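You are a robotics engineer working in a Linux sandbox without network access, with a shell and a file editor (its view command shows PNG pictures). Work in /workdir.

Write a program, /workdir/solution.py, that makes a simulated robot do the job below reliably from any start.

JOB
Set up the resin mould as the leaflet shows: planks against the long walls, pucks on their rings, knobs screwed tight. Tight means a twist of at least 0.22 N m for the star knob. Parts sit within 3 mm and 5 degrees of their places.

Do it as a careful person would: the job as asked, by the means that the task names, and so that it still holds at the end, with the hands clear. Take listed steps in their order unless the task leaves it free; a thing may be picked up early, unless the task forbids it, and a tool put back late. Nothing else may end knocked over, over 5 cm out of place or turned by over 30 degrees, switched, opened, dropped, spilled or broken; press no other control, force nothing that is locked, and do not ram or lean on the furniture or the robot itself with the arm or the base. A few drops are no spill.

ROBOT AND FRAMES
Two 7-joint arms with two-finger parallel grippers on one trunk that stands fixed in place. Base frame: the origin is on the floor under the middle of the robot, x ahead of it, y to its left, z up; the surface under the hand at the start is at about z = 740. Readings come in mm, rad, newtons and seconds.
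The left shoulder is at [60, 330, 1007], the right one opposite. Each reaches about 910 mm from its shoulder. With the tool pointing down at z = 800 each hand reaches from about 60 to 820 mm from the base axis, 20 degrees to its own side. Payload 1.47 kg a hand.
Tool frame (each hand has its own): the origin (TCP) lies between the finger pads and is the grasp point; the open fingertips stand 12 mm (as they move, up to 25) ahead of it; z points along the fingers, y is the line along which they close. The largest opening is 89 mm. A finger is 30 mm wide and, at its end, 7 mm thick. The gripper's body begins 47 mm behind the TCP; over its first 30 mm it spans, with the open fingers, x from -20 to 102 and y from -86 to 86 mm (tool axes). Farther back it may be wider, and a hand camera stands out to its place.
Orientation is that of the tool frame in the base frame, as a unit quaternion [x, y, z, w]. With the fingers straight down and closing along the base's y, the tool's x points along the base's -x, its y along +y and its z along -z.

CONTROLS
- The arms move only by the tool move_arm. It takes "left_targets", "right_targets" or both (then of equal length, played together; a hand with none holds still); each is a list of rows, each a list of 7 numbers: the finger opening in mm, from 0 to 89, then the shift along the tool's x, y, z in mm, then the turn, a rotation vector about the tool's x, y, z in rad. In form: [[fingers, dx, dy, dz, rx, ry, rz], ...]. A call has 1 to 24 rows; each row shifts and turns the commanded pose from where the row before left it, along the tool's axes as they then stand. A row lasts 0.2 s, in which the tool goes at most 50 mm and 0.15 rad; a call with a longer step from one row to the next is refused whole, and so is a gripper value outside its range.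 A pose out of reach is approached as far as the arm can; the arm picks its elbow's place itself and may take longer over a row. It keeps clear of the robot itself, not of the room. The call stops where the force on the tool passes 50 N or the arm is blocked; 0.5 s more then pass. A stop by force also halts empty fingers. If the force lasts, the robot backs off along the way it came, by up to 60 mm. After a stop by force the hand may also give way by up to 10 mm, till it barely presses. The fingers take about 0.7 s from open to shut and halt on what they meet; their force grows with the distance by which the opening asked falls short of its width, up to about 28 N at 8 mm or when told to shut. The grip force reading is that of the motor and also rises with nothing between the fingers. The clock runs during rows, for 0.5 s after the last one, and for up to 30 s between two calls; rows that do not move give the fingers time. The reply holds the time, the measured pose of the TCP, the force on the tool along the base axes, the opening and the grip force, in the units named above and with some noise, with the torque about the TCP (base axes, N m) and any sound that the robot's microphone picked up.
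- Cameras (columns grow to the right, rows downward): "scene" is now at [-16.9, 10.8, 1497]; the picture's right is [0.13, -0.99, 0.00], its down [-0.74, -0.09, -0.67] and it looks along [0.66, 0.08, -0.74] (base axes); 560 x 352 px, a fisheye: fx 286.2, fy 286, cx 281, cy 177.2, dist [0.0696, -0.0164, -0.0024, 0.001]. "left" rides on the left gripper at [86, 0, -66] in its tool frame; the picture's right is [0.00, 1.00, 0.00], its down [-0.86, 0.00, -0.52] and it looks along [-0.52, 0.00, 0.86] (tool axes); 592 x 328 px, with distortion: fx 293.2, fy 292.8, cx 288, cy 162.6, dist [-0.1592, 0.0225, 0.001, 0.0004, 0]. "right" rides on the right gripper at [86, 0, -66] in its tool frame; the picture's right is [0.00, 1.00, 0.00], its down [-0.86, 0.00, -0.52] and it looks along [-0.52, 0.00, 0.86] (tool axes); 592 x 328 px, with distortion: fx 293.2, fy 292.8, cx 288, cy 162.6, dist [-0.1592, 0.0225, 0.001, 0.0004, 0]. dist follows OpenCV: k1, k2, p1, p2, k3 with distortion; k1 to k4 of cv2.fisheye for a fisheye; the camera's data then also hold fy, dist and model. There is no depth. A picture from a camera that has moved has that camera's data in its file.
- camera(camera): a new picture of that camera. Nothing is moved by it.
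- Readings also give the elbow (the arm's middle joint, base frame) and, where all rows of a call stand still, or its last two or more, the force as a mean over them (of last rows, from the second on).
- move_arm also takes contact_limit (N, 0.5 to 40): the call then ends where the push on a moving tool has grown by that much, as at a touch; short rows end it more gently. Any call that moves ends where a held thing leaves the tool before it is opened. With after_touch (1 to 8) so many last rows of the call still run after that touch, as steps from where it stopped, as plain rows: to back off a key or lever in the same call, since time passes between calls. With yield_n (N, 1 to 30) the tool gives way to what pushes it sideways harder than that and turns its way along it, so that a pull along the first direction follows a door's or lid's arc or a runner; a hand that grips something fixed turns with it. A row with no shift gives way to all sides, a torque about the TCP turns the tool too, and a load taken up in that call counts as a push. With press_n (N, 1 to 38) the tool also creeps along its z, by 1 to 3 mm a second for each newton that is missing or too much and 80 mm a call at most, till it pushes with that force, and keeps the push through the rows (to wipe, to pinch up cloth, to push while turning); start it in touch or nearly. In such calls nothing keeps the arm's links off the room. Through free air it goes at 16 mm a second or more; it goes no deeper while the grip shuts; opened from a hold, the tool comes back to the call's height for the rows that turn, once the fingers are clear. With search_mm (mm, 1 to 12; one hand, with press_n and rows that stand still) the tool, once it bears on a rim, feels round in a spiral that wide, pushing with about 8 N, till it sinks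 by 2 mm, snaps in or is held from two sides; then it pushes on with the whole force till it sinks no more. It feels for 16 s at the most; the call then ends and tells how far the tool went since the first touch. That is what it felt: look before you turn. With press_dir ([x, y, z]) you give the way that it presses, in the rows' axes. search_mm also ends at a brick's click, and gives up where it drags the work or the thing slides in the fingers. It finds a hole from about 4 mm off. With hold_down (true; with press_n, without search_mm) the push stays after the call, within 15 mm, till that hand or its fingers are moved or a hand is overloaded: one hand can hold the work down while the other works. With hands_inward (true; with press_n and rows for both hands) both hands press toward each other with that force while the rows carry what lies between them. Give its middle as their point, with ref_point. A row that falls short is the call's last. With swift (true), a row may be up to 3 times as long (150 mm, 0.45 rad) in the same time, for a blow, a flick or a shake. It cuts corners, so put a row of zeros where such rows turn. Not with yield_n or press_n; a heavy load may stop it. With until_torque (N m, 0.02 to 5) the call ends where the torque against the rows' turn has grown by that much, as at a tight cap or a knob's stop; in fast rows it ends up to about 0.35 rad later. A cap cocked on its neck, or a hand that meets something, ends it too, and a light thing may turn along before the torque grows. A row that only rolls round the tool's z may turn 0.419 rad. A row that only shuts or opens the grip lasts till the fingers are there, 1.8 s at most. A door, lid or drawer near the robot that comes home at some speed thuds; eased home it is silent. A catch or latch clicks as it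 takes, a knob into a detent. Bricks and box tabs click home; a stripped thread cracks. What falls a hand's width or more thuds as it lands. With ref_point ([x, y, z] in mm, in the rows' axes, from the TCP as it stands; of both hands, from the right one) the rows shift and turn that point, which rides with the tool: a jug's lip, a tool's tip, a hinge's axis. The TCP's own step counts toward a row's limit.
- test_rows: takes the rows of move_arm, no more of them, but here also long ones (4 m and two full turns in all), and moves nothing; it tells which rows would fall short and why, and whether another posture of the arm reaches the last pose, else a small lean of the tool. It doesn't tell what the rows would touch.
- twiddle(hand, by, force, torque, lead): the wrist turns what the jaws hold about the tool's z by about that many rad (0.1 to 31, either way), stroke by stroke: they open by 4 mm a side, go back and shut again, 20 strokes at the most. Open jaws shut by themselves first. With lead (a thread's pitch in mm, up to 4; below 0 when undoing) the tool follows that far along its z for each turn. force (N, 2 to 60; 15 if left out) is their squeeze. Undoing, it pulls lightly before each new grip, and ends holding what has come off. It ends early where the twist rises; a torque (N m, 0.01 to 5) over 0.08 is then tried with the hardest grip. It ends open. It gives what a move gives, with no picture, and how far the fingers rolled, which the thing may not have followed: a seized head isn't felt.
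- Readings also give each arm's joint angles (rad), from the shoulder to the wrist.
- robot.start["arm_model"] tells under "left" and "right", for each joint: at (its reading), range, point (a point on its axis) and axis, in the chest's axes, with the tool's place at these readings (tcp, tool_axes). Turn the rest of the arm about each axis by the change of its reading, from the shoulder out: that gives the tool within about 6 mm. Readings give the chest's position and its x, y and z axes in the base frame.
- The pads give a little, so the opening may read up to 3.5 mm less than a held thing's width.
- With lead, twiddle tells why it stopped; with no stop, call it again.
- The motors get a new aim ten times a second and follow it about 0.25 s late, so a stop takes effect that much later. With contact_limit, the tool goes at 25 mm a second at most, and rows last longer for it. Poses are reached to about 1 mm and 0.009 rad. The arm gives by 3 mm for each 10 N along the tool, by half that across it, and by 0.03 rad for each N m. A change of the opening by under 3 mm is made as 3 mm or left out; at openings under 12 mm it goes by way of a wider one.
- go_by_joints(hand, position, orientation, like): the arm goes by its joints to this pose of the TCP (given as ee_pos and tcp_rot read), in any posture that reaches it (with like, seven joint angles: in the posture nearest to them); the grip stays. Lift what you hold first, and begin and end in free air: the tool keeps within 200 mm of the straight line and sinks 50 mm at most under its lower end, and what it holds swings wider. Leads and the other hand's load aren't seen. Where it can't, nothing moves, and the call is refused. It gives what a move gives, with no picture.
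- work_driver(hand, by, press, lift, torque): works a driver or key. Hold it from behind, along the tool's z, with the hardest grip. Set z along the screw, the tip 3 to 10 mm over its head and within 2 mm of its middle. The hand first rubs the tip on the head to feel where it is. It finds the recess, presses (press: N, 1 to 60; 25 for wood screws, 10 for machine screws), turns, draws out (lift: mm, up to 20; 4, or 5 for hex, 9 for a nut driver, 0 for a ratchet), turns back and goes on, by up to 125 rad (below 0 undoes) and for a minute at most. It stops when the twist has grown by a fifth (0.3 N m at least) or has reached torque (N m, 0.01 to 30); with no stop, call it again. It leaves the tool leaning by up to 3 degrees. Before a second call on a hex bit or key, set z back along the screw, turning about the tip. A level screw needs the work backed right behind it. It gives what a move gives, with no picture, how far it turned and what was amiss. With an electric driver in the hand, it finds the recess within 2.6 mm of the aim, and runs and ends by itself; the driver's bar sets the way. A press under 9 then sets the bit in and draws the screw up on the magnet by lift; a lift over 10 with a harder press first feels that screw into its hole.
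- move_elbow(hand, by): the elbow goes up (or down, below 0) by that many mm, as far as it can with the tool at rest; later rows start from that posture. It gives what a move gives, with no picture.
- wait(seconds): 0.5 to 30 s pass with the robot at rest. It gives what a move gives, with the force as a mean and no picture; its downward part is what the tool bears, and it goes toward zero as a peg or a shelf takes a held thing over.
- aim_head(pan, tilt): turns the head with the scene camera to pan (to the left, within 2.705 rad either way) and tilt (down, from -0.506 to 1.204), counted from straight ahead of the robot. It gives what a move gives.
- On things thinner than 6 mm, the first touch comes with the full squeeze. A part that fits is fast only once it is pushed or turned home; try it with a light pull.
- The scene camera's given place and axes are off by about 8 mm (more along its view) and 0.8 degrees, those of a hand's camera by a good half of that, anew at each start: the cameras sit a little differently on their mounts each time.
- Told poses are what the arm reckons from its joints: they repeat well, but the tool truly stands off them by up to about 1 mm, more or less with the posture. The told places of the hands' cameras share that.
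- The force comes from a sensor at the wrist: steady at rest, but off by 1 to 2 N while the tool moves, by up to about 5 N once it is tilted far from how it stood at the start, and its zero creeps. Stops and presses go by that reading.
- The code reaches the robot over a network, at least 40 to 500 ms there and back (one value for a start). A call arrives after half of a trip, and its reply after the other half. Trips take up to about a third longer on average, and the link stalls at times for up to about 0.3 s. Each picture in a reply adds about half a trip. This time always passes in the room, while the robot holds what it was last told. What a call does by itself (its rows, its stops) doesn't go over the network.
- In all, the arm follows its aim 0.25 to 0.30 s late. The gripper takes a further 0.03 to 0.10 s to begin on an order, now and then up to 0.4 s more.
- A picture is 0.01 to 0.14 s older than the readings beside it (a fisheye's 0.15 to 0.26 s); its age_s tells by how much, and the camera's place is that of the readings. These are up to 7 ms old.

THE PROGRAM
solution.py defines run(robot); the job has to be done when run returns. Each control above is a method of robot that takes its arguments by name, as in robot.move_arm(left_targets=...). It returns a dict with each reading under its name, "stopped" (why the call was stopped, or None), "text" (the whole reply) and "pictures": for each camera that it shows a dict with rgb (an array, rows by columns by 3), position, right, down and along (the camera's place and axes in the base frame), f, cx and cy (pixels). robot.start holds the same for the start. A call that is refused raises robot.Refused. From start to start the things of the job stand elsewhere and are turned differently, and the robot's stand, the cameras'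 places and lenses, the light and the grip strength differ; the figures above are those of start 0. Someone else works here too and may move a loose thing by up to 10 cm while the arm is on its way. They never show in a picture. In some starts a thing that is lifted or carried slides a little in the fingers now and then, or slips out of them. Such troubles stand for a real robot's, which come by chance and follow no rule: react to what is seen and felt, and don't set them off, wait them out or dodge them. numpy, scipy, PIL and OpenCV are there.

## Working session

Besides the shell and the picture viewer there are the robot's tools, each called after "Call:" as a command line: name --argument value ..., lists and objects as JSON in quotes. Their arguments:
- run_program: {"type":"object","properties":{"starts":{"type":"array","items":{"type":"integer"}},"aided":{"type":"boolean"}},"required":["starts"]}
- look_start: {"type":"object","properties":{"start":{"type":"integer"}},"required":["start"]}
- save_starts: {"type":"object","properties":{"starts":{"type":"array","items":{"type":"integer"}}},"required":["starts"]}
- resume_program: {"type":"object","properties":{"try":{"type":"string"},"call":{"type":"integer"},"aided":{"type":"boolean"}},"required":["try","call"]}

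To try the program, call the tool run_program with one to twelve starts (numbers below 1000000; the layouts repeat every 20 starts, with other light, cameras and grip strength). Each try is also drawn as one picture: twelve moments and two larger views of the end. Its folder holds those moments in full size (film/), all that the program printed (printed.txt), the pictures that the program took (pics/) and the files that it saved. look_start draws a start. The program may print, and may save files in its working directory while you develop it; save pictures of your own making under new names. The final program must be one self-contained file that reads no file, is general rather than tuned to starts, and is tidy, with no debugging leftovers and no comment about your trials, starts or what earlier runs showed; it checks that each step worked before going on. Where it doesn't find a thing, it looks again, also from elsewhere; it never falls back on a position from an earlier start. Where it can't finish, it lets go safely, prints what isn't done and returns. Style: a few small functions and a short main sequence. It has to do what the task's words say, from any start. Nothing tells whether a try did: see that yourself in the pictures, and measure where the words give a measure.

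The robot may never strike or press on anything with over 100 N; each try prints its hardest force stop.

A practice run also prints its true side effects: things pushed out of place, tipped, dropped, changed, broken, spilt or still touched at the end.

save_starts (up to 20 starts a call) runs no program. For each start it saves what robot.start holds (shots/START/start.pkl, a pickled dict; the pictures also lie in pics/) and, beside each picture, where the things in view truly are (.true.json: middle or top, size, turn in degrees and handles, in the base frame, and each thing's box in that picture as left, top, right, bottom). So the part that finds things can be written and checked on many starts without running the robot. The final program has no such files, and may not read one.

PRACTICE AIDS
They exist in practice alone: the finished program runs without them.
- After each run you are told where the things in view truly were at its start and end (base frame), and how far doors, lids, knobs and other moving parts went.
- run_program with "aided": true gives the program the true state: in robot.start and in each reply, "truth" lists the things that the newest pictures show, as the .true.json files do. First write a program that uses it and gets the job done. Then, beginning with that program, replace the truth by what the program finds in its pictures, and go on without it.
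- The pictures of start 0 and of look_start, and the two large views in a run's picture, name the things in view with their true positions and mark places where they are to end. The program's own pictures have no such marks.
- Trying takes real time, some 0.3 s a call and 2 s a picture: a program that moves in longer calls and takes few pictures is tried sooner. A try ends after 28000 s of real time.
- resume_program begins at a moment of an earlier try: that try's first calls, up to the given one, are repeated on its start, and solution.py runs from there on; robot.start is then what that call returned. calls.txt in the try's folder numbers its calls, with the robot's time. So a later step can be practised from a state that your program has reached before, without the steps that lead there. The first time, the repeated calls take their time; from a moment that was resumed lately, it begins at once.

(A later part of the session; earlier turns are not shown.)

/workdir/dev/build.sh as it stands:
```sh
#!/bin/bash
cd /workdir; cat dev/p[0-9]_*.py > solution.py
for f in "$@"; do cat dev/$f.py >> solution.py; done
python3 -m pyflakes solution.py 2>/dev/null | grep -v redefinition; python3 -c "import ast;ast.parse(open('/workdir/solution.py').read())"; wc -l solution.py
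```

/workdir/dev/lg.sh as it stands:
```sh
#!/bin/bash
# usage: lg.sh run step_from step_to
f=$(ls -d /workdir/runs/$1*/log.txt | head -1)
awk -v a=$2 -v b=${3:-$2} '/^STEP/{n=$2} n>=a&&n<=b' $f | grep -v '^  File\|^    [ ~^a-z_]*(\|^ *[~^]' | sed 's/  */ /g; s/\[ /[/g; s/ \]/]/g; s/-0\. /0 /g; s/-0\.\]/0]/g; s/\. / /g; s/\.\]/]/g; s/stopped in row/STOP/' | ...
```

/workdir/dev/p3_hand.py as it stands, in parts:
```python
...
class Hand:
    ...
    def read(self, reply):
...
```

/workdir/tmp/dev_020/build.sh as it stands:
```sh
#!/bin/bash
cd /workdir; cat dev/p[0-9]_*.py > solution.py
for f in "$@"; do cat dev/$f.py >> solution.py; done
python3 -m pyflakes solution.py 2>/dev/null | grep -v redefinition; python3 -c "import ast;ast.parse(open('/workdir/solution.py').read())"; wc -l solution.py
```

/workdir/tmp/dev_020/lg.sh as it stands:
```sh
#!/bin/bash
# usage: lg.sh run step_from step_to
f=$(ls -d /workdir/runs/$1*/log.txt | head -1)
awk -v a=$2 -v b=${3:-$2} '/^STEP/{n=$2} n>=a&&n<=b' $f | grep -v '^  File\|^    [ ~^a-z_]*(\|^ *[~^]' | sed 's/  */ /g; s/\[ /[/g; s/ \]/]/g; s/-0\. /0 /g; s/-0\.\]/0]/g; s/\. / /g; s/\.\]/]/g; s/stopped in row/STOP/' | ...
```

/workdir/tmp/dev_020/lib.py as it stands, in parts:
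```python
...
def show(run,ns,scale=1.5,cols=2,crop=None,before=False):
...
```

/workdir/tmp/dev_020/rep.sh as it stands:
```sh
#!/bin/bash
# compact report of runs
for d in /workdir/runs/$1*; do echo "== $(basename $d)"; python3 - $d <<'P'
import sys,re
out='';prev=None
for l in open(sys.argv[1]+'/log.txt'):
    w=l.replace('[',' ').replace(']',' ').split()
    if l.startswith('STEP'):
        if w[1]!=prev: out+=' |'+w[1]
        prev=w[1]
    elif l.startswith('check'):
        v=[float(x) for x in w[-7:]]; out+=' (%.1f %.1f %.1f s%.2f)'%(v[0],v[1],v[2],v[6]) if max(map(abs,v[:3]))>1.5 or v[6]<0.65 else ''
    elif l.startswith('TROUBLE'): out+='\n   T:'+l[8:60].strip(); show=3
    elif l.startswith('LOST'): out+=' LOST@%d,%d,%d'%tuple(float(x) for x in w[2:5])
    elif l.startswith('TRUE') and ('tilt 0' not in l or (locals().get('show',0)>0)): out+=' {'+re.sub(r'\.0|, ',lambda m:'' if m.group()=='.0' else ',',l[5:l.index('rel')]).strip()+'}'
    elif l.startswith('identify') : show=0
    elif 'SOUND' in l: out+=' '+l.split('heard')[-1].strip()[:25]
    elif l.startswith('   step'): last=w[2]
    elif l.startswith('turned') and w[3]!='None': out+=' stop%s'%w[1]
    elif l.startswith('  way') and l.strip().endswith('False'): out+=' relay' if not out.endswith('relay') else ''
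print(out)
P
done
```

```bash
cd /workdir; cat dev/p8*.py dev/p9*.py dev/dbg.py dev/xfall.py
```

```text
# ---------------------------------------------------------------- screwing

PITCH = 1.25
RUN_DOWN = 5.5 * 360        # the turn that leaves a knob just clear of its bar
TIGHT = 0.35                # N m
KNOB_OPENING = 46.0


def free_arc(hand, axis, grasp, obstacles):
    """Between which turns about a knob's axis the hand can hold it."""
    def free(yaw):
        at = axis @ frame(yaw=yaw) @ grasp
        return hand.slack(at) > 6 and abs(hand.twist(at)) < 140 and gap(at @ hand_boxes(KNOB_OPENING), obstacles) > 2

    ends = [next((yaw for yaw in range(0, 240, 5) if not free(side * yaw)), 240) - 5 for side in (-1, 1)]
    return -ends[0], ends[1]


def swing(hand, axis, start, angle, step, lead=0.0, **options):
    """Turns the hand about an axis, on from a pose. Gives the angle that it went and whether it was stopped."""
    start, turns = inv(axis) @ start, np.linspace(0, angle, int(abs(angle) / step) + 2)[1:]
    poses = [axis @ frame(z=lead * turn / 360, yaw=turn) @ start for turn in turns]
    stopped = hand.follow(poses, swift=step > 8, **options)
    return angle / 2 + wrap(numbers(inv(axis) @ hand.pose @ inv(start))[3] - angle / 2), stopped


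def twist_on(hand, axis):
    """The torque with which a knob resists being turned clockwise."""
    return hand.torque[2] + np.cross((hand.pose[:3, 3] - axis[:3, 3]) / 1000, hand.force)[2]


def stroke(hand, axis, angle, step):
    """Grips a knob and turns it clockwise. Gives the angle that it went and whether it is tight."""
    zero = twist_on(hand, axis)
    hand.set_fingers(0)
    if not -5 < hand.opening - width(KNOB) < 6:
        raise Trouble("the fingers missed the star knob")
    turned, stopped = swing(hand, axis, hand.pose, -angle, step, PITCH, until_torque=0.2)
    for _ in range(15 if stopped else 0):
        turned += swing(hand, axis, hand.pose, -1.2, 2)[0]
        if twist_on(hand, axis) - zero > TIGHT:
            break
    tight = twist_on(hand, axis) - zero > TIGHT
    hand.set_fingers(KNOB_OPENING)
    return -turned, tight


def screw(way, angle, step, obstacles):
    """Turns the knob between the open fingers stroke by stroke, by an angle or till it is tight, which it tells."""
    hand, axis = way.hand, way.goal
    arcs = [(free_arc(hand, axis, grasp, obstacles), grasp) for _, grasp in grasps(KNOB)]
    (low, high), way.grasp = max(arcs, key=lambda arc: arc[0][1] - arc[0][0])
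    if high - low < 65:
        raise Trouble("the hand has no room to turn the star knob")
    yaw, tight = 0.0, False
    hand.move(axis @ way.grasp, step=5)
    while angle > 3 and not tight:
        start = yaw + 60 * ((min(high, max(low + angle, yaw) + 59) - yaw) // 60)
        swing(hand, axis, way.goal @ way.grasp, start - yaw, 22)
        turned, tight = stroke(hand, axis, min(start - low, angle), step)
        yaw, angle = start - turned, angle - max(turned, 10)
        way.goal = axis @ frame(yaw=yaw)
    return tight


def run_down(bench, way):
    """Screws a knob that the hand has set on its stud down to just over the bar."""
    hand = way.hand
    hand.move(raised(way.goal, 2) @ way.grasp, step=2, contact_limit=3)
    hand.way = None
    hand.set_fingers(KNOB_OPENING)
    screw(way, RUN_DOWN, 20, bench.obstacles(but=way.part))


def tighten(bench, knob):
    """Gives a knob on its stud two thirds of a turn at most, and tells whether it is tight."""
    base, obstacles = bench.base.pose, bench.obstacles(but=knob)
    way = plan(bench.hands, Part(KNOB, base @ knob.pose), [(0, base @ knob.pose)], obstacles)
    if not way:
        raise Trouble("a star knob is out of reach")
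    hand = way.hand
    bench.park(bench.other(hand))
    hand.grip = KNOB_OPENING
    bench.travel(hand, hover(way.goal, way.grasp))
    if not bench.track_base(hand.look()):
        raise Trouble("the base is not where it was")
    way.goal = bench.base.pose @ inv(base) @ way.goal
    if hand.move(way.goal @ way.grasp, step=5, contact_limit=4):
        raise Trouble("the fingers met something on their way to the star knob")
    tight = screw(way, 240, 2.5, obstacles)
    knob.pose = inv(bench.base.pose) @ way.goal
    hand.move(hover(way.goal, way.grasp), step=20)
    return tight


# ---------------------------------------------------------------- the job

TRIES = 8
FINGER_ROOM = 17.0
STEPS = ([(LONG_WALL, frame(76, 0, 12, 90)), (LONG_WALL, frame(-76, 0, 12, -90)),
          (SHORT_WALL, frame(0, 126, 12)), (SHORT_WALL, frame(0, -126, 12)),
          (DARK_PLANK, frame(44, 0, 18, 90)), (PALE_PLANK, frame(-44, 0, 18, -90)), (BOW_TIE, frame(0, 0, 28))]
         + [(PUCK, frame(x, y, 38)) for x in (50, -50) for y in (68, -68)]
         + [(BAR, frame(0, y, 55)) for y in (68, -68)] + [(KNOB, frame(x, y, 69)) for x, y in STUDS])


def goals_for(kind, pose):
    """The poses in which a part may be let go, with costs: a plank leaves room for a finger, a long wall may lean."""
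    if kind in PLANKS:
        return [(0, pose @ frame(0, FINGER_ROOM))]
    if kind is LONG_WALL:
        return [(0, pose)] + [(0.75 * lean, leaned(pose, -lean, 3)) for lean in (4, 8)]
    return [(0, pose @ frame(yaw=yaw)) for yaw in ((0, 20, 40) if kind is KNOB else (0,))]


def choose_part(bench, kind, goals):
    """The handiest part of a kind; one that lies astray in the mould comes first."""
    def effort(part):
        way = plan(bench.hands, part, goals, bench.obstacles(but=part))
        return not part.is_raised(), part.score < 0.55, way.cost if way else 1000 + norm(part.pose[:2, 3])

    bench.overview()
    bench.survey()
    return min([part for part in bench.loose if part.is_a(kind)] or bench.search(kind), key=effort)


def fetch(bench, kind, goals):
    """Takes up a part in a grasp that reaches a goal, after freeing it, setting it upright or nearer if need be."""
    part = choose_part(bench, kind, goals)
    for _ in range(6):
        way = approach(bench, part, kind, goals)
        if not way.opening:
            drag(bench, way)
            continue
        pick_up(bench, way)
        if part.kind is not kind:
            (stand_up if kind in WALLS else roll_upright)(bench, way, kind)
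        elif way.final:
            return way
        else:
            set_down(bench, way)
    raise Trouble(f"the {kind.name} can't be taken as its place needs it")


def do_step(bench, kind, place):
    way = fetch(bench, kind, goals_for(kind, bench.base.pose @ place))
    carry(bench, way, hover(way.goal, way.grasp))
    goal = inv(bench.base.pose) @ way.goal
    if not bench.track_base(measure_grasp(way)):
        raise Trouble("the base is not where it was")
    way.goal = bench.base.pose @ goal
    fit_in(way)
    if kind is KNOB:
        with suppress(Trouble):     # the check below tells if it is on its stud, and tightening makes up the turns
            run_down(bench, way)
        place = inv(bench.base.pose) @ way.goal
    let_go(way)
    if kind in PLANKS:
        push_to_wall(bench, way.hand, way.goal, way.goal @ frame(0, -FINGER_ROOM))
    check(bench, way.hand, way.part, place)
    bench.phantoms.clear()


def tighten_all(bench):
    """Tightens the knobs in turn, so that the bars come down evenly."""
    loose = [part for part in bench.base.fitted if part.kind is KNOB]
    for _ in range(14):
        loose = [knob for knob in loose if not persist(bench, tighten, knob)]
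    if loose:
        raise Trouble(f"{len(loose)} of the star knobs don't get tight")


def free_hands(bench):
    """Lifts both hands clear, sets down what they still hold and notes where a lost part will lie."""
    for hand in sorted(bench.hands, key=lambda hand: bool(hand.way)):
        way, hand.way = hand.way, None
        if way and hand.opening < 5:
            x, y, _, yaw, _, _ = numbers(hand.pose @ inv(way.grasp))
            way.part.pose, way = frame(x, y, TABLE + bench.base.covers((x, y)) * BASE.height, yaw), None
        if not way and hand.opening > hand.grip + 3:
            hand.set_fingers(min(hand.opening + 7, 89))
        hand.way = way
        hand.move(raised(hand.pose, max(0, TABLE + CARRY + 40 - hand.pose[2, 3])), step=20)
        if way:
            put_aside(bench, way)


def recover(bench):
    free_hands(bench)
    bench.overview()
    if bench.base:
        bench.track_base(bench.scene, range(-80, 81, 40))


def persist(bench, action, *arguments):
    """Tries a step till it works."""
    for attempt in range(TRIES):
        try:
            if attempt:
                recover(bench)
            return action(bench, *arguments)
        except (Trouble, bench.robot.Refused):
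            if attempt == TRIES - 1:
                raise


def run(robot):
    bench = Bench(robot)
    try:
        persist(bench, Bench.get_ready)
        for kind, place in STEPS:
            persist(bench, do_step, kind, place)
        tighten_all(bench)
    except (Trouble, robot.Refused) as trouble:
        left = [kind.name for kind, _ in STEPS[len(bench.base.fitted) if bench.base else 0:]]
        print(f"Stopped: {trouble}. Not done: {', '.join(left + ['tightening the star knobs'])}.")
    with suppress(Trouble, robot.Refused):
        free_hands(bench)
        bench.overview()


# ---- development logging
import pickle, traceback
np.set_printoptions(suppress=True, precision=1, linewidth=200, floatmode='maxprec')
_log = open('log.txt', 'w'); _truth = []; _seen = []; _pics = []; _fits = []; _B = []; _calls = [0]
def log(*a):
    _log.write(' '.join(str(x) for x in a) + '\n'); _log.flush()
def _rel(p):
    return numbers(inv(_B[0].base.pose) @ p) if _B and _B[0].base else numbers(p)
_binit = Bench.__init__
def _bi(self, robot): _binit(self, robot); _B[:] = [self]
Bench.__init__ = _bi
_follow = Hand.follow
def _f(self, poses, **o):
    r = _follow(self, poses, **o); a, b = _rel(poses[-1]), _rel(self.pose); e = b - a; e[3] = wrap(e[3])
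    log(' ', _calls[0], self.side[0], len(poses), a, 'err', e, 'F', self.force, 'T', (self.torque * 100).round(), 'w', self.opening, (r or '')[:25], self.joints if not o and norm(e[:3]) > 4 else '')
    return r
Hand.follow = _f
_pinit = Picture.__init__
def _pi(self, data, pose, hand=None, opening=0.0):
    _pinit(self, data, pose, hand, opening); self.n = len(_pics); _pics.append([data, pose, hand, opening])
Picture.__init__ = _pi
_align = align
def align(pictures, part, spread, boxes=(), mount=np.zeros(6)):
    r = _align(pictures, part, spread, boxes, mount)
    if not _quiet: log('   align', pictures[-1].n, part.kind.name, numbers(inv(part.pose) @ r[0]), round(r[1], 2), numbers(r[2]) if mount.any() else '')
    _fits.append((pictures[-1].n, part.kind.name, part.pose, r[0], spread, list(boxes), r[1], [(p.kind.name, p.pose) for p in part.fitted]))
    return r
_choose = choose_way
def choose_way(bench, part, goals):
    w = _choose(bench, part, goals)
    log('  way', w.hand.side, 'cost %.1f' % w.cost, 'grasp', numbers(w.grasp), 'goal', _rel(w.goal), 'slack %.0f %.0f' % (w.hand.slack(w.start @ w.grasp), w.hand.slack(w.goal @ w.grasp)), w.opening, w.final)
    return w
_step = do_step
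def do_step(bench, kind, place, *a):
    log('STEP', len(bench.base.fitted) + 1, kind.name, numbers(place)[:2], 'call', _calls[0], 'base', numbers(bench.base.pose)[[0, 1, 3]])
    _save(bench, len(bench.base.fitted) + 1)
    return _step(bench, kind, place, *a)
_tighten = tighten
def _save(bench, key):
    _states[key] = (_calls[0], bench.table, bench.base.pose, bench.head_shift, [(h.given_mount, h.mount, h.grip, h.shoulder) for h in bench.hands],
        [(p.kind.name, p.pose) for p in bench.loose], [(p.kind.name, p.pose) for p in bench.base.fitted])
def tighten(bench, knob):
    n = max(list(_states) + [17]) + 1
    log('STEP', n, 'tighten', numbers(knob.pose)[[0, 1, 3]], 'call', _calls[0], 'base', numbers(bench.base.pose)[[0, 1, 3]]); _save(bench, n)
    return _tighten(bench, knob)
_tinit = Trouble.__init__
def _ti(self, *a): _tinit(self, *a); log('TROUBLE', a[0]); print(len(_B[0].base.fitted) + 1 if _B and _B[0].base else 0, a[0])
Trouble.__init__ = _ti
_refine = refine
def refine(pictures, part, boxes):
    global _quiet
    _quiet = True; r = _refine(pictures, part, boxes); _quiet = False
    log('   refine', pictures[-1].n, r.kind.name, _rel(r.pose)[:4], 'moved', numbers(inv(part.pose) @ r.pose)[[0, 1, 3]], round(r.score, 2)); return r
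_sits = sits
def sits(bench, picture, part, place):
    r = _sits(bench, picture, part, place); log('check', part.kind.name, numbers(inv(bench.base.pose @ place) @ part.pose), round(_fits[-1][6], 2)); return r
_stroke = stroke
def stroke(hand, axis, angle, step):
    r = _stroke(hand, axis, angle, step); log('turned', round(r[0]), 'of', round(angle), r[1]); return r
_track = Bench.track_base
def _tb(self, picture, *a):
    global _quiet
    before = self.base.pose; _quiet = True; n = len(_fits); r = _track(self, picture, *a); _quiet = False
    log('   base', picture.n, numbers(inv(before) @ self.base.pose)[[0, 1, 3]], round(_fits[n][6], 2), round(max(f[6] for f in _fits[n:]), 2), r); del _fits[n + 1:]; return r
Bench.track_base = _tb
for _n in ('drag', 'stand_up', 'roll_upright', 'put_aside', 'recover'):
    def _w(*a, _f=globals()[_n], _n=_n):
        log('DO', _n); return _f(*a)
    globals()[_n] = _w
_quiet = False
EXPERIMENT = None; _states = {}; _RESUME = None
def _restore(self, robot):
    n, table, base, shift, hands, loose, placed = _RESUME
    by = {k.name: k for k in list(HOLDS) + [LEAFLET]}
    self.phantoms = []; self.misses = 0; self.scene = None; self.robot, self.table, self.base, self.head_shift = robot, table, Part(BASE, base), shift
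    self.loose, self.base.fitted = [[Part(by[k], p) for k, p in l] for l in (loose, placed)]
    self.hands = []; r = robot.wait(seconds=0.5); _calls[0] = n + 1
    for side, (a, b, c, d) in zip(('left', 'right'), hands):
        h = Hand.__new__(Hand); h.robot, h.side, h.sign, h.given_mount, h.mount, h.grip, h.shoulder = robot, side, 1 if side == 'left' else -1, a, b, c, d
        h.way = None; h.read(r); self.hands.append(h)
    _B[:] = [self]; del STEPS[:len(placed)]
class _Proxy:
    def __init__(s, r): s._r = r; s.start = r.start; s.Refused = r.Refused; s.last = r.start
    def __getattr__(s, k):
        f = getattr(s._r, k)
        def g(**kw):
            _calls[0] += 1
            try: r = f(**kw)
            except s.Refused as e: log('TROUBLE refused', k, e); print('refused', e); raise
            if 'time_s' in r: s.last = r
            if 'sound' in r or 'heard' in r.get('text', ''): log('   SOUND', r.get('sound'), [l for l in r['text'].split('\n') if 'sound' in l or 'heard' in l])
            if k == 'camera' and r.get('truth') and _B and _B[0].base:
                _truth.append((len(_pics), r['truth']))
                for t in r['truth']:
                    if kw['camera'] == 'scene' and not any(u['name'] == t['name'] and norm(np.subtract(u['centre'], t['centre'])) < 4 and abs(u['tilt'] - t['tilt']) < 4 for u in _seen):
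                        if _seen and len(_truth) > 1 and not any(u['name'] == t['name'] for u in _seen) + 0: pass
                        log('TRUE', t['name'], t['centre'], t['yaw'], 'tilt', t['tilt'], 'rel', _rel(frame(*t['centre']))[:3].round()) if len(_truth) > 13 else 0
                        _seen.append(t)
            return r
        return g
_run = run
def run(robot):
    p = _Proxy(robot)
    if _RESUME: Bench.__init__ = _restore; Bench.get_ready = lambda s: None
    try:
        _run(p)
        if EXPERIMENT: EXPERIMENT(_B[0])
    except Exception as e:
        log(traceback.format_exc()); print('EXC', repr(e))
    finally:
        print('calls', _calls[0], 'time', p.last.get('time_s'))
        pickle.dump((_pics, _fits), open('pics.pkl', 'wb')); pickle.dump(_states, open('states.pkl', 'wb')); pickle.dump(_truth, open('truth.pkl', 'wb'))

def _topple(bench, toward_base):
    bench.overview(); bench.survey()
    wall = min((p for p in bench.loose if p.kind is LONG_WALL), key=lambda p: p.pose[1, 3])
    way = approach(bench, wall, LONG_WALL, [(0, raised(wall.pose, 55))])
    hand = way.hand; p = wall.pose @ frame(yaw=0 if wall.pose[0, 0] > 0 else 180)
    s = 1 if toward_base else -1
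    hand.set_fingers(0)
    t = lambda y, z: p @ frame(0, s * y) @ fingertips(z, 0, 0)
    hand.move(t(16, 90)); hand.move(t(16, 35), step=10); hand.move(t(-3, 35), step=3); hand.move(t(-3, 100), step=20)
    bench.overview()

def _force(bench, kind, part, fn):
    goals = [(0, raised(part.pose, 55))]
    way = approach(bench, part, kind, goals); pick_up(bench, way); way.goal = fn(way); set_down(bench, way)

def _redo(bench, kind, near, place):
    global choose_part
    old = choose_part
    def cp(bench, kind, goals):
        bench.overview(); bench.survey()
        return min((p for p in bench.loose if p.is_a(kind)), key=lambda p: norm(p.pose[:2, 3] - near))
    choose_part = cp
    def act(bench):
        way = fetch(bench, kind, goals_for(kind, bench.base.pose @ place)); put_aside(bench, way); bench.overview()
    try: persist(bench, act)
    except Trouble: free_hands(bench)
    choose_part = old

def _run(robot):
    global TILTS, TRIES
    TRIES = 5
    bench = Bench(robot); persist(bench, Bench.get_ready)
    A = bench.base.pose[0, 3] > 600
    _topple(bench, A)
    try:
        for kind, place in STEPS[:2]: persist(bench, do_step, kind, place)
    except Trouble: free_hands(bench)
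    bench.overview(); bench.survey()
    if A:
        log('STEP 14 tip knob')
        knob = min((p for p in bench.loose if p.kind is KNOB), key=lambda p: p.pose[1, 3]); near = knob.pose[:2, 3]
        TILTS = (30,)
        _force(bench, KNOB, knob, lambda way: way.start @ frame(z=6.5, pitch=43)); TILTS = 0, 10, 20, 30, 40
        _redo(bench, KNOB, near, STEPS[-1][1])
    else:
        log('STEP 5 crowd plank')
        dark, pale = [[p for p in bench.loose if p.kind is k][0] for k in (DARK_PLANK, PALE_PLANK)]
        way = approach(bench, dark, DARK_PLANK, [(0, raised(dark.pose, 55))]); pick_up(bench, way)
        way.goal = frame(*apply(pale.pose, (0, 74 * np.sign(pale.pose[1, 1]), 0)), numbers(pale.pose)[3] + (0 if pale.pose[:2, 0] @ way.start[:2, 0] > 0 else 180))
        set_down(bench, way); w = Plan(0, way.hand, dark, fingertips(20, 0, 0), 0, way.goal @ frame(yaw=0 if way.grasp[0, 0] > 0 else 180), None)
        w.goal = frame(0, -19, 0) @ w.start; drag(bench, w)
        _redo(bench, DARK_PLANK, dark.pose[:2, 3], STEPS[4][1])
        log('STEP 6 search'); bench.loose = [p for p in bench.loose if p.kind is not BOW_TIE]
        log([_rel(p.pose) for p in bench.search(BOW_TIE)]); bench.overview()
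```

```bash
cd /workdir; dev/build.sh dbg
```

```text
1453 solution.py
```

Call:
run_program --starts '[1,5,12,13]' --aided true

```text
start 1: the program ran to its end; ended at 989 s after 455 calls; force stops 0; side effects: none; picture: runs/023_start1/film.png
truly, at the start (base frame, mm): long mould wall middle [642.0, 162.0, 761.0], turned -6.0 degrees; short mould wall middle [571.0, -405.0, 761.0], turned 6.0 degrees; clamp bar middle [609.0, -251.0, 747.0], turned -6.0 degrees; long mould wall middle [726.0, 231.0, 761.0], turned -2.0 degrees; short mould wall middle [700.0, -432.0, 761.0], turned -82.0 degrees; clamp bar middle [631.0, -318.0, 747.0], turned -4.0 degrees; pale oak plank middle [644.0, 285.0, 750.0], turned 0.0 degrees; dark oak plank middle [640.0, 429.0, 750.0], turned -33.0 degrees; bow tie middle [549.0, -475.0, 748.0], turned 87.0 degrees; pressure puck middle [452.0, 121.0, 748.0], turned -105.0 degrees; pressure puck middle [440.0, 65.0, 748.0], turned -37.0 degrees; pressure puck middle [435.0, 1.0, 748.0], turned -88.0 degrees; pressure puck middle [461.0, -106.0, 748.0], turned -88.0 degrees; star knob middle [466.0, -163.0, 750.0], turned -90.0 degrees; star knob middle [404.0, -188.0, 750.0], turned -135.0 degrees; star knob middle [435.0, -272.0, 750.0], turned -133.0 degrees
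truly, at the end (base frame, mm): long mould wall middle [717.0, -52.0, 773.0], turned 84.0 degrees; short mould wall middle [629.0, -170.0, 773.0], turned -6.0 degrees; clamp bar middle [609.0, -251.0, 747.0], turned -6.0 degrees; long mould wall middle [565.0, -36.0, 773.0], turned -96.0 degrees; short mould wall middle [654.0, 81.0, 773.0], turned -6.0 degrees; clamp bar middle [631.0, -318.0, 747.0], turned -4.0 degrees; pale oak plank middle [597.0, -39.0, 768.0], turned -96.0 degrees; dark oak plank middle [685.0, -49.0, 768.0], turned 84.0 degrees; bow tie middle [551.0, -475.0, 748.0], turned 88.0 degrees; pressure puck middle [452.0, 121.0, 748.0], turned -105.0 degrees; pressure puck middle [440.0, 65.0, 748.0], turned -37.0 degrees; pressure puck middle [435.0, 1.0, 748.0], turned -88.0 degrees; pressure puck middle [461.0, -106.0, 748.0], turned -88.0 degrees; star knob middle [466.0, -163.0, 750.0], turned -90.0 degrees; star knob middle [404.0, -188.0, 750.0], turned -135.0 degrees; star knob middle [435.0, -272.0, 750.0], turned -133.0 degrees
7 the bow tie is not where it was seen
7 the base is not where it was
7 the base is not where it was
7 the base is not where it was
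7 the base is not where it was
7 the base is not where it was
7 the base is not where it was
7 the base is not where it was
Stopped: the base is not where it was. Not done: bow tie, puck, puck, puck, puck, clamp bar, clamp bar, star knob, star knob, star knob, star knob, tightening the star knobs.
calls 455 time 988.3

start 5: the program ran to its end; ended at 1259 s after 714 calls; force stops 0; side effects: none; picture: runs/023_start5/film.png
truly, at the start (base frame, mm): long mould wall middle [545.0, 115.0, 761.0], turned 2.0 degrees; short mould wall middle [585.0, -474.0, 761.0], turned -8.0 degrees; clamp bar middle [525.0, -310.0, 747.0], turned 0.0 degrees; long mould wall middle [528.0, 162.0, 761.0], turned -1.0 degrees; short mould wall middle [577.0, -554.0, 761.0], turned 145.0 degrees; clamp bar middle [493.0, -366.0, 747.0], turned -2.0 degrees; pale oak plank middle [489.0, 227.0, 750.0], turned -5.0 degrees; dark oak plank middle [558.0, 380.0, 750.0], turned -14.0 degrees; bow tie middle [350.0, -474.0, 748.0], turned 165.0 degrees; pressure puck middle [351.0, 103.0, 748.0], turned -103.0 degrees; pressure puck middle [337.0, 39.0, 748.0], turned 18.0 degrees; pressure puck middle [369.0, -53.0, 748.0], turned 62.0 degrees; pressure puck middle [315.0, -121.0, 748.0], turned 34.0 degrees; star knob middle [373.0, -170.0, 750.0], turned -87.0 degrees; star knob middle [331.0, -233.0, 750.0], turned 99.0 degrees; star knob middle [352.0, -293.0, 750.0], turned -72.0 degrees
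truly, at the end (base frame, mm): long mould wall middle [615.0, -103.0, 773.0], turned 84.0 degrees; short mould wall middle [527.0, -221.0, 773.0], turned -5.0 degrees; clamp bar middle [533.0, -163.0, 802.0], turned -6.0 degrees; long mould wall middle [463.0, -88.0, 773.0], turned -96.0 degrees; short mould wall middle [552.0, 30.0, 773.0], turned 174.0 degrees; clamp bar middle [547.0, -27.0, 802.0], turned -6.0 degrees; pale oak plank middle [498.0, -91.0, 768.0], turned -95.0 degrees; dark oak plank middle [583.0, -99.0, 768.0], turned 84.0 degrees; bow tie middle [541.0, -96.0, 778.0], turned -96.0 degrees; pressure puck middle [582.0, -168.0, 786.0], turned -166.0 degrees; pressure puck middle [496.0, -24.0, 786.0], turned 87.0 degrees; pressure puck middle [484.0, -159.0, 786.0], turned 84.0 degrees; star knob middle [441.0, -18.0, 819.0], turned -106.0 degrees; star knob middle [650.0, -38.0, 819.0], turned 2.0 degrees; star knob middle [637.0, -174.0, 819.0], turned 96.0 degrees; star knob middle [428.0, -153.0, 819.0], turned 15.0 degrees
calls 714 time 1259.2

start 12: the program ran to its end; ended at 1586 s after 772 calls; force stops 0; side effects: none; picture: runs/023_start12/film.png
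truly, at the start (base frame, mm): long mould wall middle [492.0, 62.0, 761.0], turned -6.0 degrees; short mould wall middle [445.0, -486.0, 761.0], turned -13.0 degrees; clamp bar middle [482.0, -358.0, 747.0], turned -2.0 degrees; long mould wall middle [602.0, 107.0, 761.0], turned 0.0 degrees; short mould wall middle [308.0, -561.0, 761.0], turned 12.0 degrees; clamp bar middle [494.0, -426.0, 747.0], turned -1.0 degrees; pale oak plank middle [469.0, 183.0, 750.0], turned 175.0 degrees; dark oak plank middle [442.0, 330.0, 750.0], turned -36.0 degrees; bow tie middle [577.0, -586.0, 748.0], turned -30.0 degrees; pressure puck middle [316.0, 98.0, 748.0], turned 104.0 degrees; pressure puck middle [309.0, 8.0, 748.0], turned -110.0 degrees; pressure puck middle [314.0, -54.0, 748.0], turned -76.0 degrees; pressure puck middle [271.0, -111.0, 748.0], turned -105.0 degrees; star knob middle [298.0, -215.0, 750.0], turned -125.0 degrees; star knob middle [262.0, -287.0, 750.0], turned -87.0 degrees; star knob middle [304.0, -396.0, 750.0], turned -30.0 degrees
truly, at the end (base frame, mm): long mould wall middle [564.0, -151.0, 773.0], turned 84.0 degrees; short mould wall middle [501.0, -17.0, 773.0], turned -6.0 degrees; clamp bar middle [481.0, -210.0, 802.0], turned -6.0 degrees; long mould wall middle [412.0, -135.0, 773.0], turned -96.0 degrees; short mould wall middle [475.0, -269.0, 773.0], turned -6.0 degrees; clamp bar middle [495.0, -74.0, 802.0], turned -6.0 degrees; pale oak plank middle [445.0, -139.0, 768.0], turned -96.0 degrees; dark oak plank middle [531.0, -147.0, 768.0], turned 84.0 degrees; bow tie middle [489.0, -144.0, 778.0], turned -96.0 degrees; pressure puck middle [530.0, -216.0, 786.0], turned 32.0 degrees; pressure puck middle [431.0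, -205.0, 786.0], turned -78.0 degrees; pressure puck middle [543.0, -79.0, 786.0], turned -22.0 degrees; pressure puck middle [445.0, -70.0, 786.0], turned -50.0 degrees; star knob middle [390.0, -65.0, 819.0], turned -45.0 degrees; star knob middle [376.0, -200.0, 819.0], turned -66.0 degrees; star knob middle [585.0, -221.0, 819.0], turned 58.0 degrees
11 the right hand was stopped on its way
calls 772 time 1585.3

start 13: the program ran to its end; ended at 1403 s after 841 calls; force stops 0; side effects: none; picture: runs/023_start13/film.png
truly, at the start (base frame, mm): long mould wall middle [694.0, 158.0, 761.0], turned 2.0 degrees; short mould wall middle [643.0, -421.0, 761.0], turned 22.0 degrees; clamp bar middle [576.0, -255.0, 747.0], turned -5.0 degrees; long mould wall middle [571.0, 211.0, 761.0], turned 3.0 degrees; short mould wall middle [473.0, -524.0, 761.0], turned -59.0 degrees; clamp bar middle [622.0, -318.0, 747.0], turned 180.0 degrees; pale oak plank middle [604.0, 279.0, 750.0], turned -6.0 degrees; dark oak plank middle [583.0, 367.0, 750.0], turned 177.0 degrees; bow tie middle [367.0, -455.0, 748.0], turned 61.0 degrees; pressure puck middle [410.0, 155.0, 748.0], turned -54.0 degrees; pressure puck middle [422.0, -54.0, 748.0], turned -74.0 degrees; pressure puck middle [419.0, 37.0, 748.0], turned -140.0 degrees; pressure puck middle [370.0, -45.0, 748.0], turned 0.0 degrees; star knob middle [407.0, -118.0, 750.0], turned -76.0 degrees; star knob middle [383.0, -181.0, 750.0], turned -65.0 degrees; star knob middle [402.0, -256.0, 750.0], turned -95.0 degrees
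truly, at the end (base frame, mm): long mould wall middle [510.0, -35.0, 773.0], turned -97.0 degrees; short mould wall middle [601.0, 81.0, 773.0], turned -7.0 degrees; clamp bar middle [594.0, 24.0, 802.0], turned -7.0 degrees; long mould wall middle [662.0, -53.0, 773.0], turned 83.0 degrees; short mould wall middle [572.0, -169.0, 773.0], turned -7.0 degrees; clamp bar middle [579.0, -111.0, 802.0], turned 173.0 degrees; pale oak plank middle [543.0, -40.0, 768.0], turned -97.0 degrees; dark oak plank middle [630.0, -49.0, 768.0], turned 83.0 degrees; bow tie middle [587.0, -45.0, 778.0], turned 83.0 degrees; pressure puck middle [528.0, -106.0, 786.0], turned -111.0 degrees; pressure puck middle [628.0, -117.0, 786.0], turned -114.0 degrees; pressure puck middle [643.0, 17.0, 786.0], turned -104.0 degrees; pressure puck middle [545.0, 29.0, 786.0], turned 46.0 degrees; star knob middle [682.0, -124.0, 819.0], turned -85.0 degrees; star knob middle [698.0, 11.0, 819.0], turned -3.0 degrees; star knob middle [474.0, -99.0, 819.0], turned 33.0 degrees
6 the fingers met something on their way to the pale plank
calls 841 time 1402.8
```

```bash
cd /workdir; dev/rep.sh 023; dev/lg.sh 023_start1/ 7 | grep -v '^ [0-9]* [lr] ' | head -60
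```

```text
== 023_start1
 |1 |2 |3 |4 |5 |6 |7
   T:the bow tie is not where it was seen <recover>
   T:the base is not where it was <recover> <put_aside>
   T:the base is not where it was <recover> <put_aside>
   T:the base is not where it was <recover> <put_aside>
   T:the base is not where it was <recover> <put_aside>
   T:the base is not where it was <recover> <put_aside>
   T:the base is not where it was <recover> <put_aside>
   T:the base is not where it was <put_aside>
== 023_start12
 |1 |2 |3 |4 |5 (-2.0 -1.0 0.2 s0.76) |6 |7 |8 |9 |10 |11 : thud']
   T:the right hand was stopped on its way <recover> {pressure puck [321,-33,748] -127 tilt 0} |12 |13 |14 |15 |16 |17 |18 tight@155 |19 tight@156 |20 tight@180 |21 tight@5
== 023_start13
 |1 |2 |3 |4 |5 |6
   T:the fingers met something on their way to the pale p <recover> {pale oak plank [591,342,750] -5 tilt 0} |7 |8 |9 |10 |11 |12 |13 |14 |15 |16 |17 |18 tight@7 |19 tight@158 |20 tight@14 |21 tight@182
== 023_start5
 |1 |2 |3 (0.3 0.0 2.0 s0.82) |4 |5 |6 |7 |8 |9 |10 |11 (1.9 -0.4 0.3 s0.74) |12 |13 |14 |15 |16 |17 |18 tight@152 |19 tight@159 |20 tight@181 |21 tight@181ls: cannot access '/workdir/runs/023_start1/*/log.txt': No such file or directory
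```

```bash
cd /workdir; sed -i 's#runs/$1\*/log.txt#runs/$1/log.txt#' dev/lg.sh; dev/lg.sh 023_start1 6 7 | grep -v '^ [0-9]* [lr] ' | head -70; nproc
```

```text
STEP 6 pale plank [-44 0] call 221 base [641.1 -42.7 -5.9]
TRUE dark oak plank [685.0, -49.0, 768.0] 84.0 tilt 0 rel [44 -2 28]
 way left cost 14.4 grasp [0 0 25.2 0 0 0] goal [-27 0 18 -90 0 0] slack 63 52 64.4 True
 refine 46 pale plank [-35.3 359.4 0 -173.9] moved [-4.2 1.4 -179.8] 0.16
 refine 46 pale plank [-30.3 325.9 0 6] moved [0.7 1.7 0.1] 0.84
 way left cost 13.2 grasp [0 0 25.2 0 0 0] goal [-27 0 18 -90 0 0] slack 63 52 64.4 True
 refine 48 pale plank [-30.8 325.9 0 6] moved [-0.5 0.1 0] 0.88
 way left cost 13.1 grasp [0 0 25.2 0 0 0] goal [-27 0 18 -90 0 0] slack 62 52 64.4 True
 align 49 pale plank [-0.1 -0.5 0 -0.1 0.1 0] 0.68 
 align 49 pale plank [-0.2 -0.6 4 -0.1 0.4 0.1] 0.72 
 base 49 [0.3 -0.4 -0.1] 0.8 0.8 True
 base 50 [-0.1 0.1 0.1] 0.76 0.76 True
 align 50 pale plank [-0.4 -0.9 -0.1 -0.4 0 0] 0.72 
check pale plank [-0.4 -0.9 -0.1 -0.4 0 0] 0.72
STEP 7 bow tie [0 0] call 262 base [641.4 -43 -5.9]
TRUE pale oak plank [597.0, -39.0, 768.0] -96.0 tilt 0 rel [-45 -1 28]
 way left cost 12.6 grasp [-4.2 0 42.5 0 -10 0] goal [80.7 201.1 0 -16.9 0 0] slack 47 59 0.0 True
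 refine 52 bow tie [83.4 165.8 0 11.6] moved [-5.3 -4.9 -1.5] 0.11
TROUBLE the bow tie is not where it was seen
DO recover
 base 53 [-1.1 32.9 0.4] 0.65 0.87 True
STEP 7 bow tie [0 0] call 273 base [643.6 -10.2 -5.5]
 way right cost 4.7 grasp [0 0 27.5 0 0 0] goal [0 0 28 0 0 0] slack 46 53 31 True
 refine 55 bow tie [-52.6 -452.1 0 11.9] moved [-5.8 -16.2 6.4] 0.1
 refine 55 bow tie [-50.1 -471.7 0 -176.8] moved [1.2 0.1 4.4] 0.95
 way right cost 4.1 grasp [0 0 27.5 0 0 0] goal [0 0 28 0 0 0] slack 47 53 31 True
 refine 56 bow tie [-50.2 -471.4 0 -177.3] moved [0.1 -0.3 -0.5] 0.93
 way right cost 4.0 grasp [0 0 27.5 0 0 0] goal [0 0 28 0 0 0] slack 47 53 31 True
 align 57 bow tie [-0.4 0.1 0 0 0.1 0] 0.69 
 align 57 bow tie [-0.8 0.1 3.6 0 0.6 0] 0.76 
 base 57 [0 0 0] 0.34 0.39 False
TROUBLE the base is not where it was
DO recover
DO put_aside
 base 58 [0 0.1 0] 0.88 0.88 True
STEP 7 bow tie [0 0] call 299 base [643.6 -10.1 -5.4]
 way right cost 4.7 grasp [0 0 27.5 0 0 0] goal [0 0 28 0 0 0] slack 46 53 31 True
 refine 60 bow tie [-42.2 -449.3 0 -179.9] moved [-3.7 14.1 1.4] 0.02
 refine 60 bow tie [-50.1 -471.3 0 3.4] moved [-0.1 1.1 -2.1] 0.95
 way right cost 4.1 grasp [0 0 27.5 0 0 0] goal [0 0 28 0 0 0] slack 47 53 31 True
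 refine 61 bow tie [-50.3 -470.9 0 2.9] moved [-0.1 0.4 -0.5] 0.92
 way right cost 4.0 grasp [0 0 27.5 0 0 0] goal [0 0 28 0 0 0] slack 47 53 31 True
 align 62 bow tie [-0.6 0 -0.2 0 0 0] 0.73 
 align 62 bow tie [-1 0 3.3 0.1 0.4 0] 0.75 
 base 62 [0 0 0] 0.35 0.38 False
TROUBLE the base is not where it was
DO recover
DO put_aside
 base 63 [0 0 0] 0.87 0.88 True
STEP 7 bow tie [0 0] call 325 base [643.6 -10.2 -5.4]
 way right cost 4.7 grasp [0 0 27.5 0 0 0] goal [0 0 28 0 0 0] slack 46 53 31 True
 refine 65 bow tie [-40.5 -445.8 0 -179.6] moved [-5.4 10.6 1.6] 0.05
 refine 65 bow tie [-50 -470.7 0 3.3] moved [0.2 1.6 -2.1] 0.96
 way right cost 4.1 grasp [0 0 27.5 0 0 0] goal [0 0 28 0 0 0] slack 47 53 31 True
 refine 66 bow tie [-50.3 -470.6 0 2.8] moved [-0.2 0.1 -0.5] 0.92
 way right cost 4.0 grasp [0 0 27.5 0 0 0] goal [0 0 28 0 0 0] slack 47 53 31 True
 align 67 bow tie [0.2 0 -0.2 0 0 0] 0.76 
 align 67 bow tie [-0.1 0 3.3 0.1 0.4 0] 0.78 
 base 67 [0 0 0] 0.36 0.38 False
TROUBLE the base is not where it was
DO recover
DO put_aside
 base 68 [0 0 0] 0.88 0.88 True
STEP 7 bow tie [0 0] call 351 base [643.6 -10.2 -5.4]
 way right cost 4.7 grasp [0 0 27.5 0 0 0] goal [0 0 28 0 0 0] slack 46 53 31 True
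 refine 70 bow tie [-46.1 -446.9 0 -169.4] moved [0.3 11.8 11.9] 0.02
 refine 70 bow tie [-49.5 -470.3 0 -177.1] moved [1.3 0.2 4.2] 0.97
 way right cost 4.1 grasp [0 0 27.5 0 0 0] goal [0 0 28 0 0 0] slack 47 53 31 True
 refine 71 bow tie [-49.7 -470.3 0 -177.2] moved [0.2 0 -0.1] 0.94
 way right cost 4.0 grasp [0 0 27.5 0 0 0] goal [0 0 28 0 0 0] slack 47 53 31 True
2
```

```bash
cd /workdir; cat dev/lib.py; cat dev/sub.py
```

```text
import pickle,glob,time,sys
for f in sorted(glob.glob('/workdir/dev/p[0-9]_*.py')): exec(compile(open(f).read(),f,'exec'))
np.set_printoptions(suppress=True,precision=2,linewidth=200)
def draw(pic,parts,scale=2,boxes=(),col=(255,0,255)):
    im=cv2.resize(pic.data['rgb'],None,fx=scale,fy=scale,interpolation=cv2.INTER_CUBIC)
    for p in parts:
        P,_=visible_edges(pic,p,boxes)
        if len(P):
            for u in (pic.project(apply(p.pose,P))+.5)*scale-.5: im[int(round(u[1])),int(round(u[0]))]=col
    return im
def save(ims,cols=2,name='a'):
    ims=list(ims)
    h=max(i.shape[0] for i in ims); w=max(i.shape[1] for i in ims)
    ims=[np.pad(i,((0,h-i.shape[0]),(0,w-i.shape[1]),(0,0))) for i in ims]
    while len(ims)%cols: ims.append(ims[0]*0)
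    cv2.imwrite(f'/workdir/tmp/{name}.png',np.vstack([np.hstack(ims[i:i+cols]) for i in range(0,len(ims),cols)])[...,::-1])
BYNAME={k.name:k for k in list(globals().values()) +list(HOLDS) if isinstance(k,Kind)}
def known_of(s):
    table,k=pickle.load(open(f'/workdir/tmp/known{s}.pkl','rb'))
    return table,[Part(BYNAME[n],p) for n,p in k]
class FakeRobot:
    def __init__(s,n=0): s.start=pickle.load(open(f'/workdir/shots/{n}/start.pkl','rb'))
def load(run):
    P,F=pickle.load(open(glob.glob(f'/workdir/runs/{run}*/pics.pkl')[0],'rb'))
    return [Picture(*p) for p in P],F
def show(run,ns,scale=1.5,cols=2,crop=None,before=False):
    P,F=load(run); ims=[]
    for n in ns:
        im=cv2.resize(P[n].data['rgb'],None,fx=scale,fy=scale,interpolation=cv2.INTER_CUBIC)
        for f in F:
            if f[0]==n:
                for pose,col in ([(f[2],(0,255,255))] if before else [])+[(f[3],(255,0,255) if BYNAME[f[1]] is BASE else (255,255,0))]:
                    p=Part(BYNAME[f[1]],pose,fitted=[Part(BYNAME[a],b) for a,b in (f[7] if len(f)>7 else [])]); Q,_=visible_edges(P[n],p,f[5])
                    if len(Q):
                        for u in (P[n].project(apply(p.pose,Q))+.5)*scale-.5: cv2.circle(im,(int(round(u[0])),int(round(u[1]))),0 if scale<2 else 1,col,-1)
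        if crop: im=im[:,int(crop[0]*scale):int(crop[1]*scale)]
        ims.append(im)
    save(ims,cols)
def sub(f,*pairs):
    f='/workdir/dev/'+[n for n in __import__('os').listdir('/workdir/dev') if n.startswith(f) and n.endswith('.py')][0]
    s=open(f).read()
    for a,b in zip(pairs[::2],pairs[1::2]):
        assert a in s,(f,a); s=s.replace(a,b)
    open(f,'w').write(s)
def between(f,a,b,new):
    f='/workdir/dev/'+[n for n in __import__('os').listdir('/workdir/dev') if n.startswith(f) and n.endswith('.py')][0]
    s=open(f).read(); i=s.index(a); j=s.index(b,i+1) if b else len(s)
    open(f,'w').write(s[:i]+new+s[j:])
```

```bash
cd /workdir; python3 -c "
exec(open('dev/lib.py').read())
show('023_start1/',[53,58],2.5,1,crop=(100,460))
" 2>&1 | tail -3; sed -i "s#f'/workdir/runs/{run}\*/pics.pkl'#f'/workdir/runs/{run}/pics.pkl'#" dev/lib.py;  python3 -c "
exec(open('dev/lib.py').read())
show('023_start1',[53,58],2.5,1,crop=(60,500))
im=cv2.imread('tmp/a.png'); h=im.shape[0]//2
cv2.imwrite('tmp/a.png',np.vstack([im[100:600],im[h+100:h+600]]))
"
```

```text
  File "<string>", line 27, in show
  File "<string>", line 24, in load
IndexError: list index out of range
```

View /workdir/tmp/a.png

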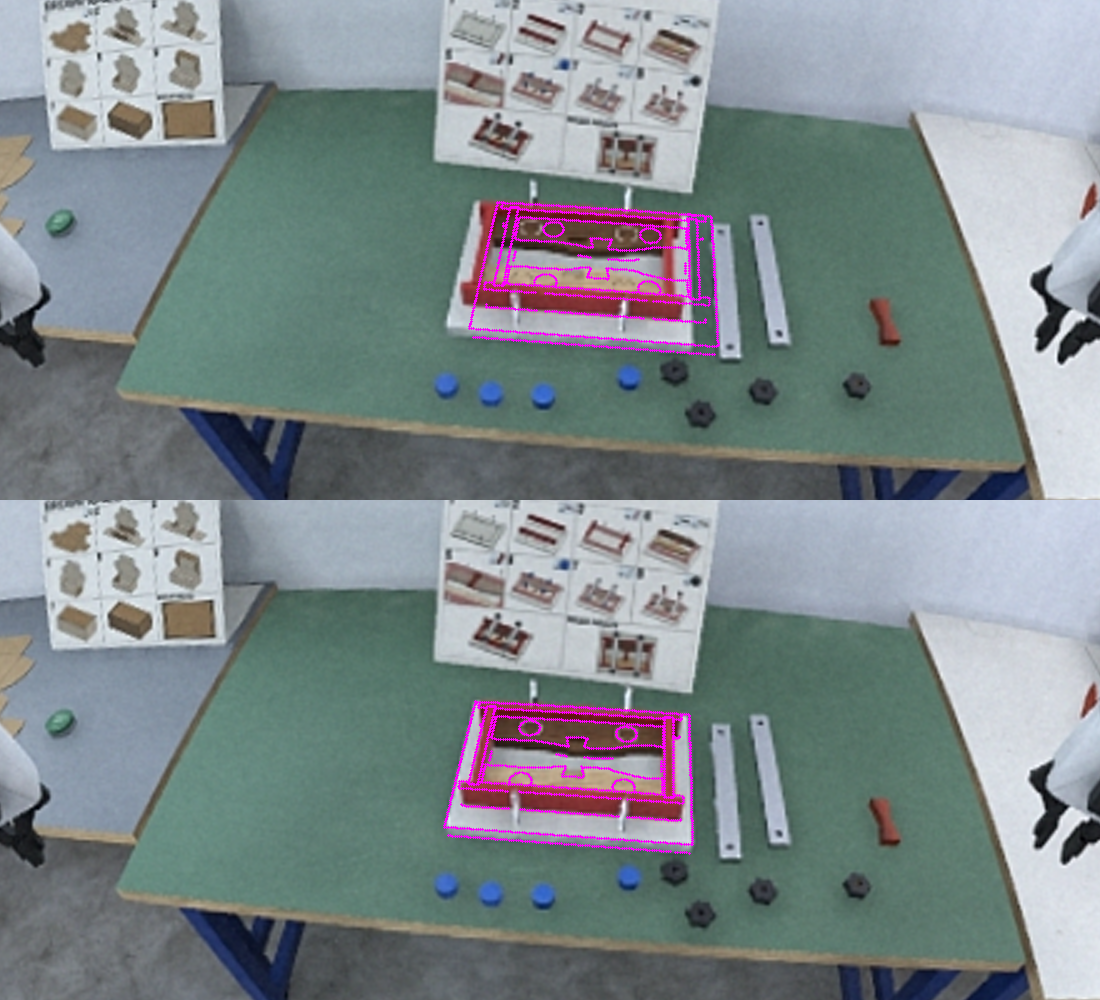

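```bash
cd /workdir; grep -v '^  [0-9]* [lr] ' runs/023_start1/log.txt | head -24 | cut -c1-150; for s in 5 12 13; do grep 'align 0 base' runs/023_start$s/log.txt; done
```

```text
   align 0 base [-10.2  -2.6   0.   -0.8   0.   -0. ] 0.69 
   align 6 base [ 3.7 -0.1  0.  -0.7 -0.   0. ] 0.96 [-1.3 -2.5 -4.2 -0.2 -0.2 -0.2]
   align 6 base [ 0. -0.  0. -0. -0.  0.] 0.96 [ 0. -0. -0. -0. -0. -0.]
   align 6 base [-0.1  0.   0.   0.  -0.   0. ] 0.99 [-0.  -0.  -0.1 -0.   0.  -0. ]
   align 6 base [-0.  0.  0. -0. -0.  0.] 0.99 [ 0. -0.  0.  0. -0. -0.]
   align 12 base [-5.5 -2.9 -0.   0.2 -0.   0. ] 0.96 [ 3.5  5.9  4.  -0.4  0.3  0. ]
   align 12 base [-0. -0. -0.  0. -0.  0.] 0.98 [ 0.  0.  0. -0. -0.  0.]
   align 12 base [-0.1  0.  -0.  -0.  -0.   0. ] 0.99 [-0.   0.1  0.1 -0.   0.   0. ]
   align 12 base [-0.  0. -0.  0. -0.  0.] 0.99 [-0.  0. -0. -0.  0.  0.]
   align 0 base [ 0. -0.  0.  0.  0. -0.] 0.57 [-3.2  3.2  0.6  0.2 -1.  -0.4]
STEP 1 long wall [76.  0.] call 49 base [640.7 -43.2  -5.8]
  way left cost 16.3 grasp [  2.4  -0.   41.1 180.  -10.    0. ] goal [76.4 -0.  12.8 90.   0.  -8. ] slack 35 13 24.0 True
   refine 15 long wall [-18.7 222.4  -0.    0.2] moved [ -1.9  16.9 179.3] 0.11
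   refine 15 long wall [-19.1 205.   -0.   -0.3] moved [1.  0.9 0.1] 0.96
  way right cost 6.6 grasp [-11.8   0.   53.1   0.  -30.    0. ] goal [76. -0. 12. 90.  0.  0.] slack 39 59 24.0 True
   refine 17 clamp bar [ -7.5 184.9  -0.  179.8] moved [ 7.9 -6.9 -0.7] 0.15
   refine 17 puck [-204.4  175.5   -0.     5.8] moved [0. 0. 0.] 0.0
   refine 17 long wall [-19.1 205.1  -0.   -0.1] moved [0.1 0.1 0.1] 0.96
  way right cost 4.1 grasp [-11.8   0.   53.1   0.  -30.    0. ] goal [76. -0. 12. 90.  0.  0.] slack 39 59 24.0 True
   align 18 long wall [-0.  -0.1 -0.  -0.   0.   0. ] 0.96 
   align 18 long wall [-0.  -0.   3.2 -0.  -0.4  0. ] 0.9 
   base 18 [ 0.2 -0.1  0. ] 0.98 0.98 True
   base 19 [0.1 0.3 0. ] 0.99 0.99 True
   align 19 long wall [ 0.3 -0.   0.7 -0.   0.2  0. ] 0.99 
   align 0 base [-1.5 -1.1  0.  -1.   0.   0. ] 0.59 
   align 0 base [-0.  0.  0.  0.  0. -0.] 0.65 [ 0.7  0.2  5.2  0.2 -0.2 -0. ]
   align 0 base [-7.9  0.8  0.   0.9  0.   0. ] 0.64 
   align 0 base [ 0.  0.  0. -0.  0. -0.] 0.66 [ 2.7  2.1  1.8  0.1  0.7 -0.3]
   align 0 base [-3.7 -2.  -0.  -0.9 -0.  -0. ] 0.74 
   align 0 base [-0.  0. -0.  0. -0. -0.] 0.71 [ 0.9 -1.8 -1.6  0.2  0.2  0.4]
```

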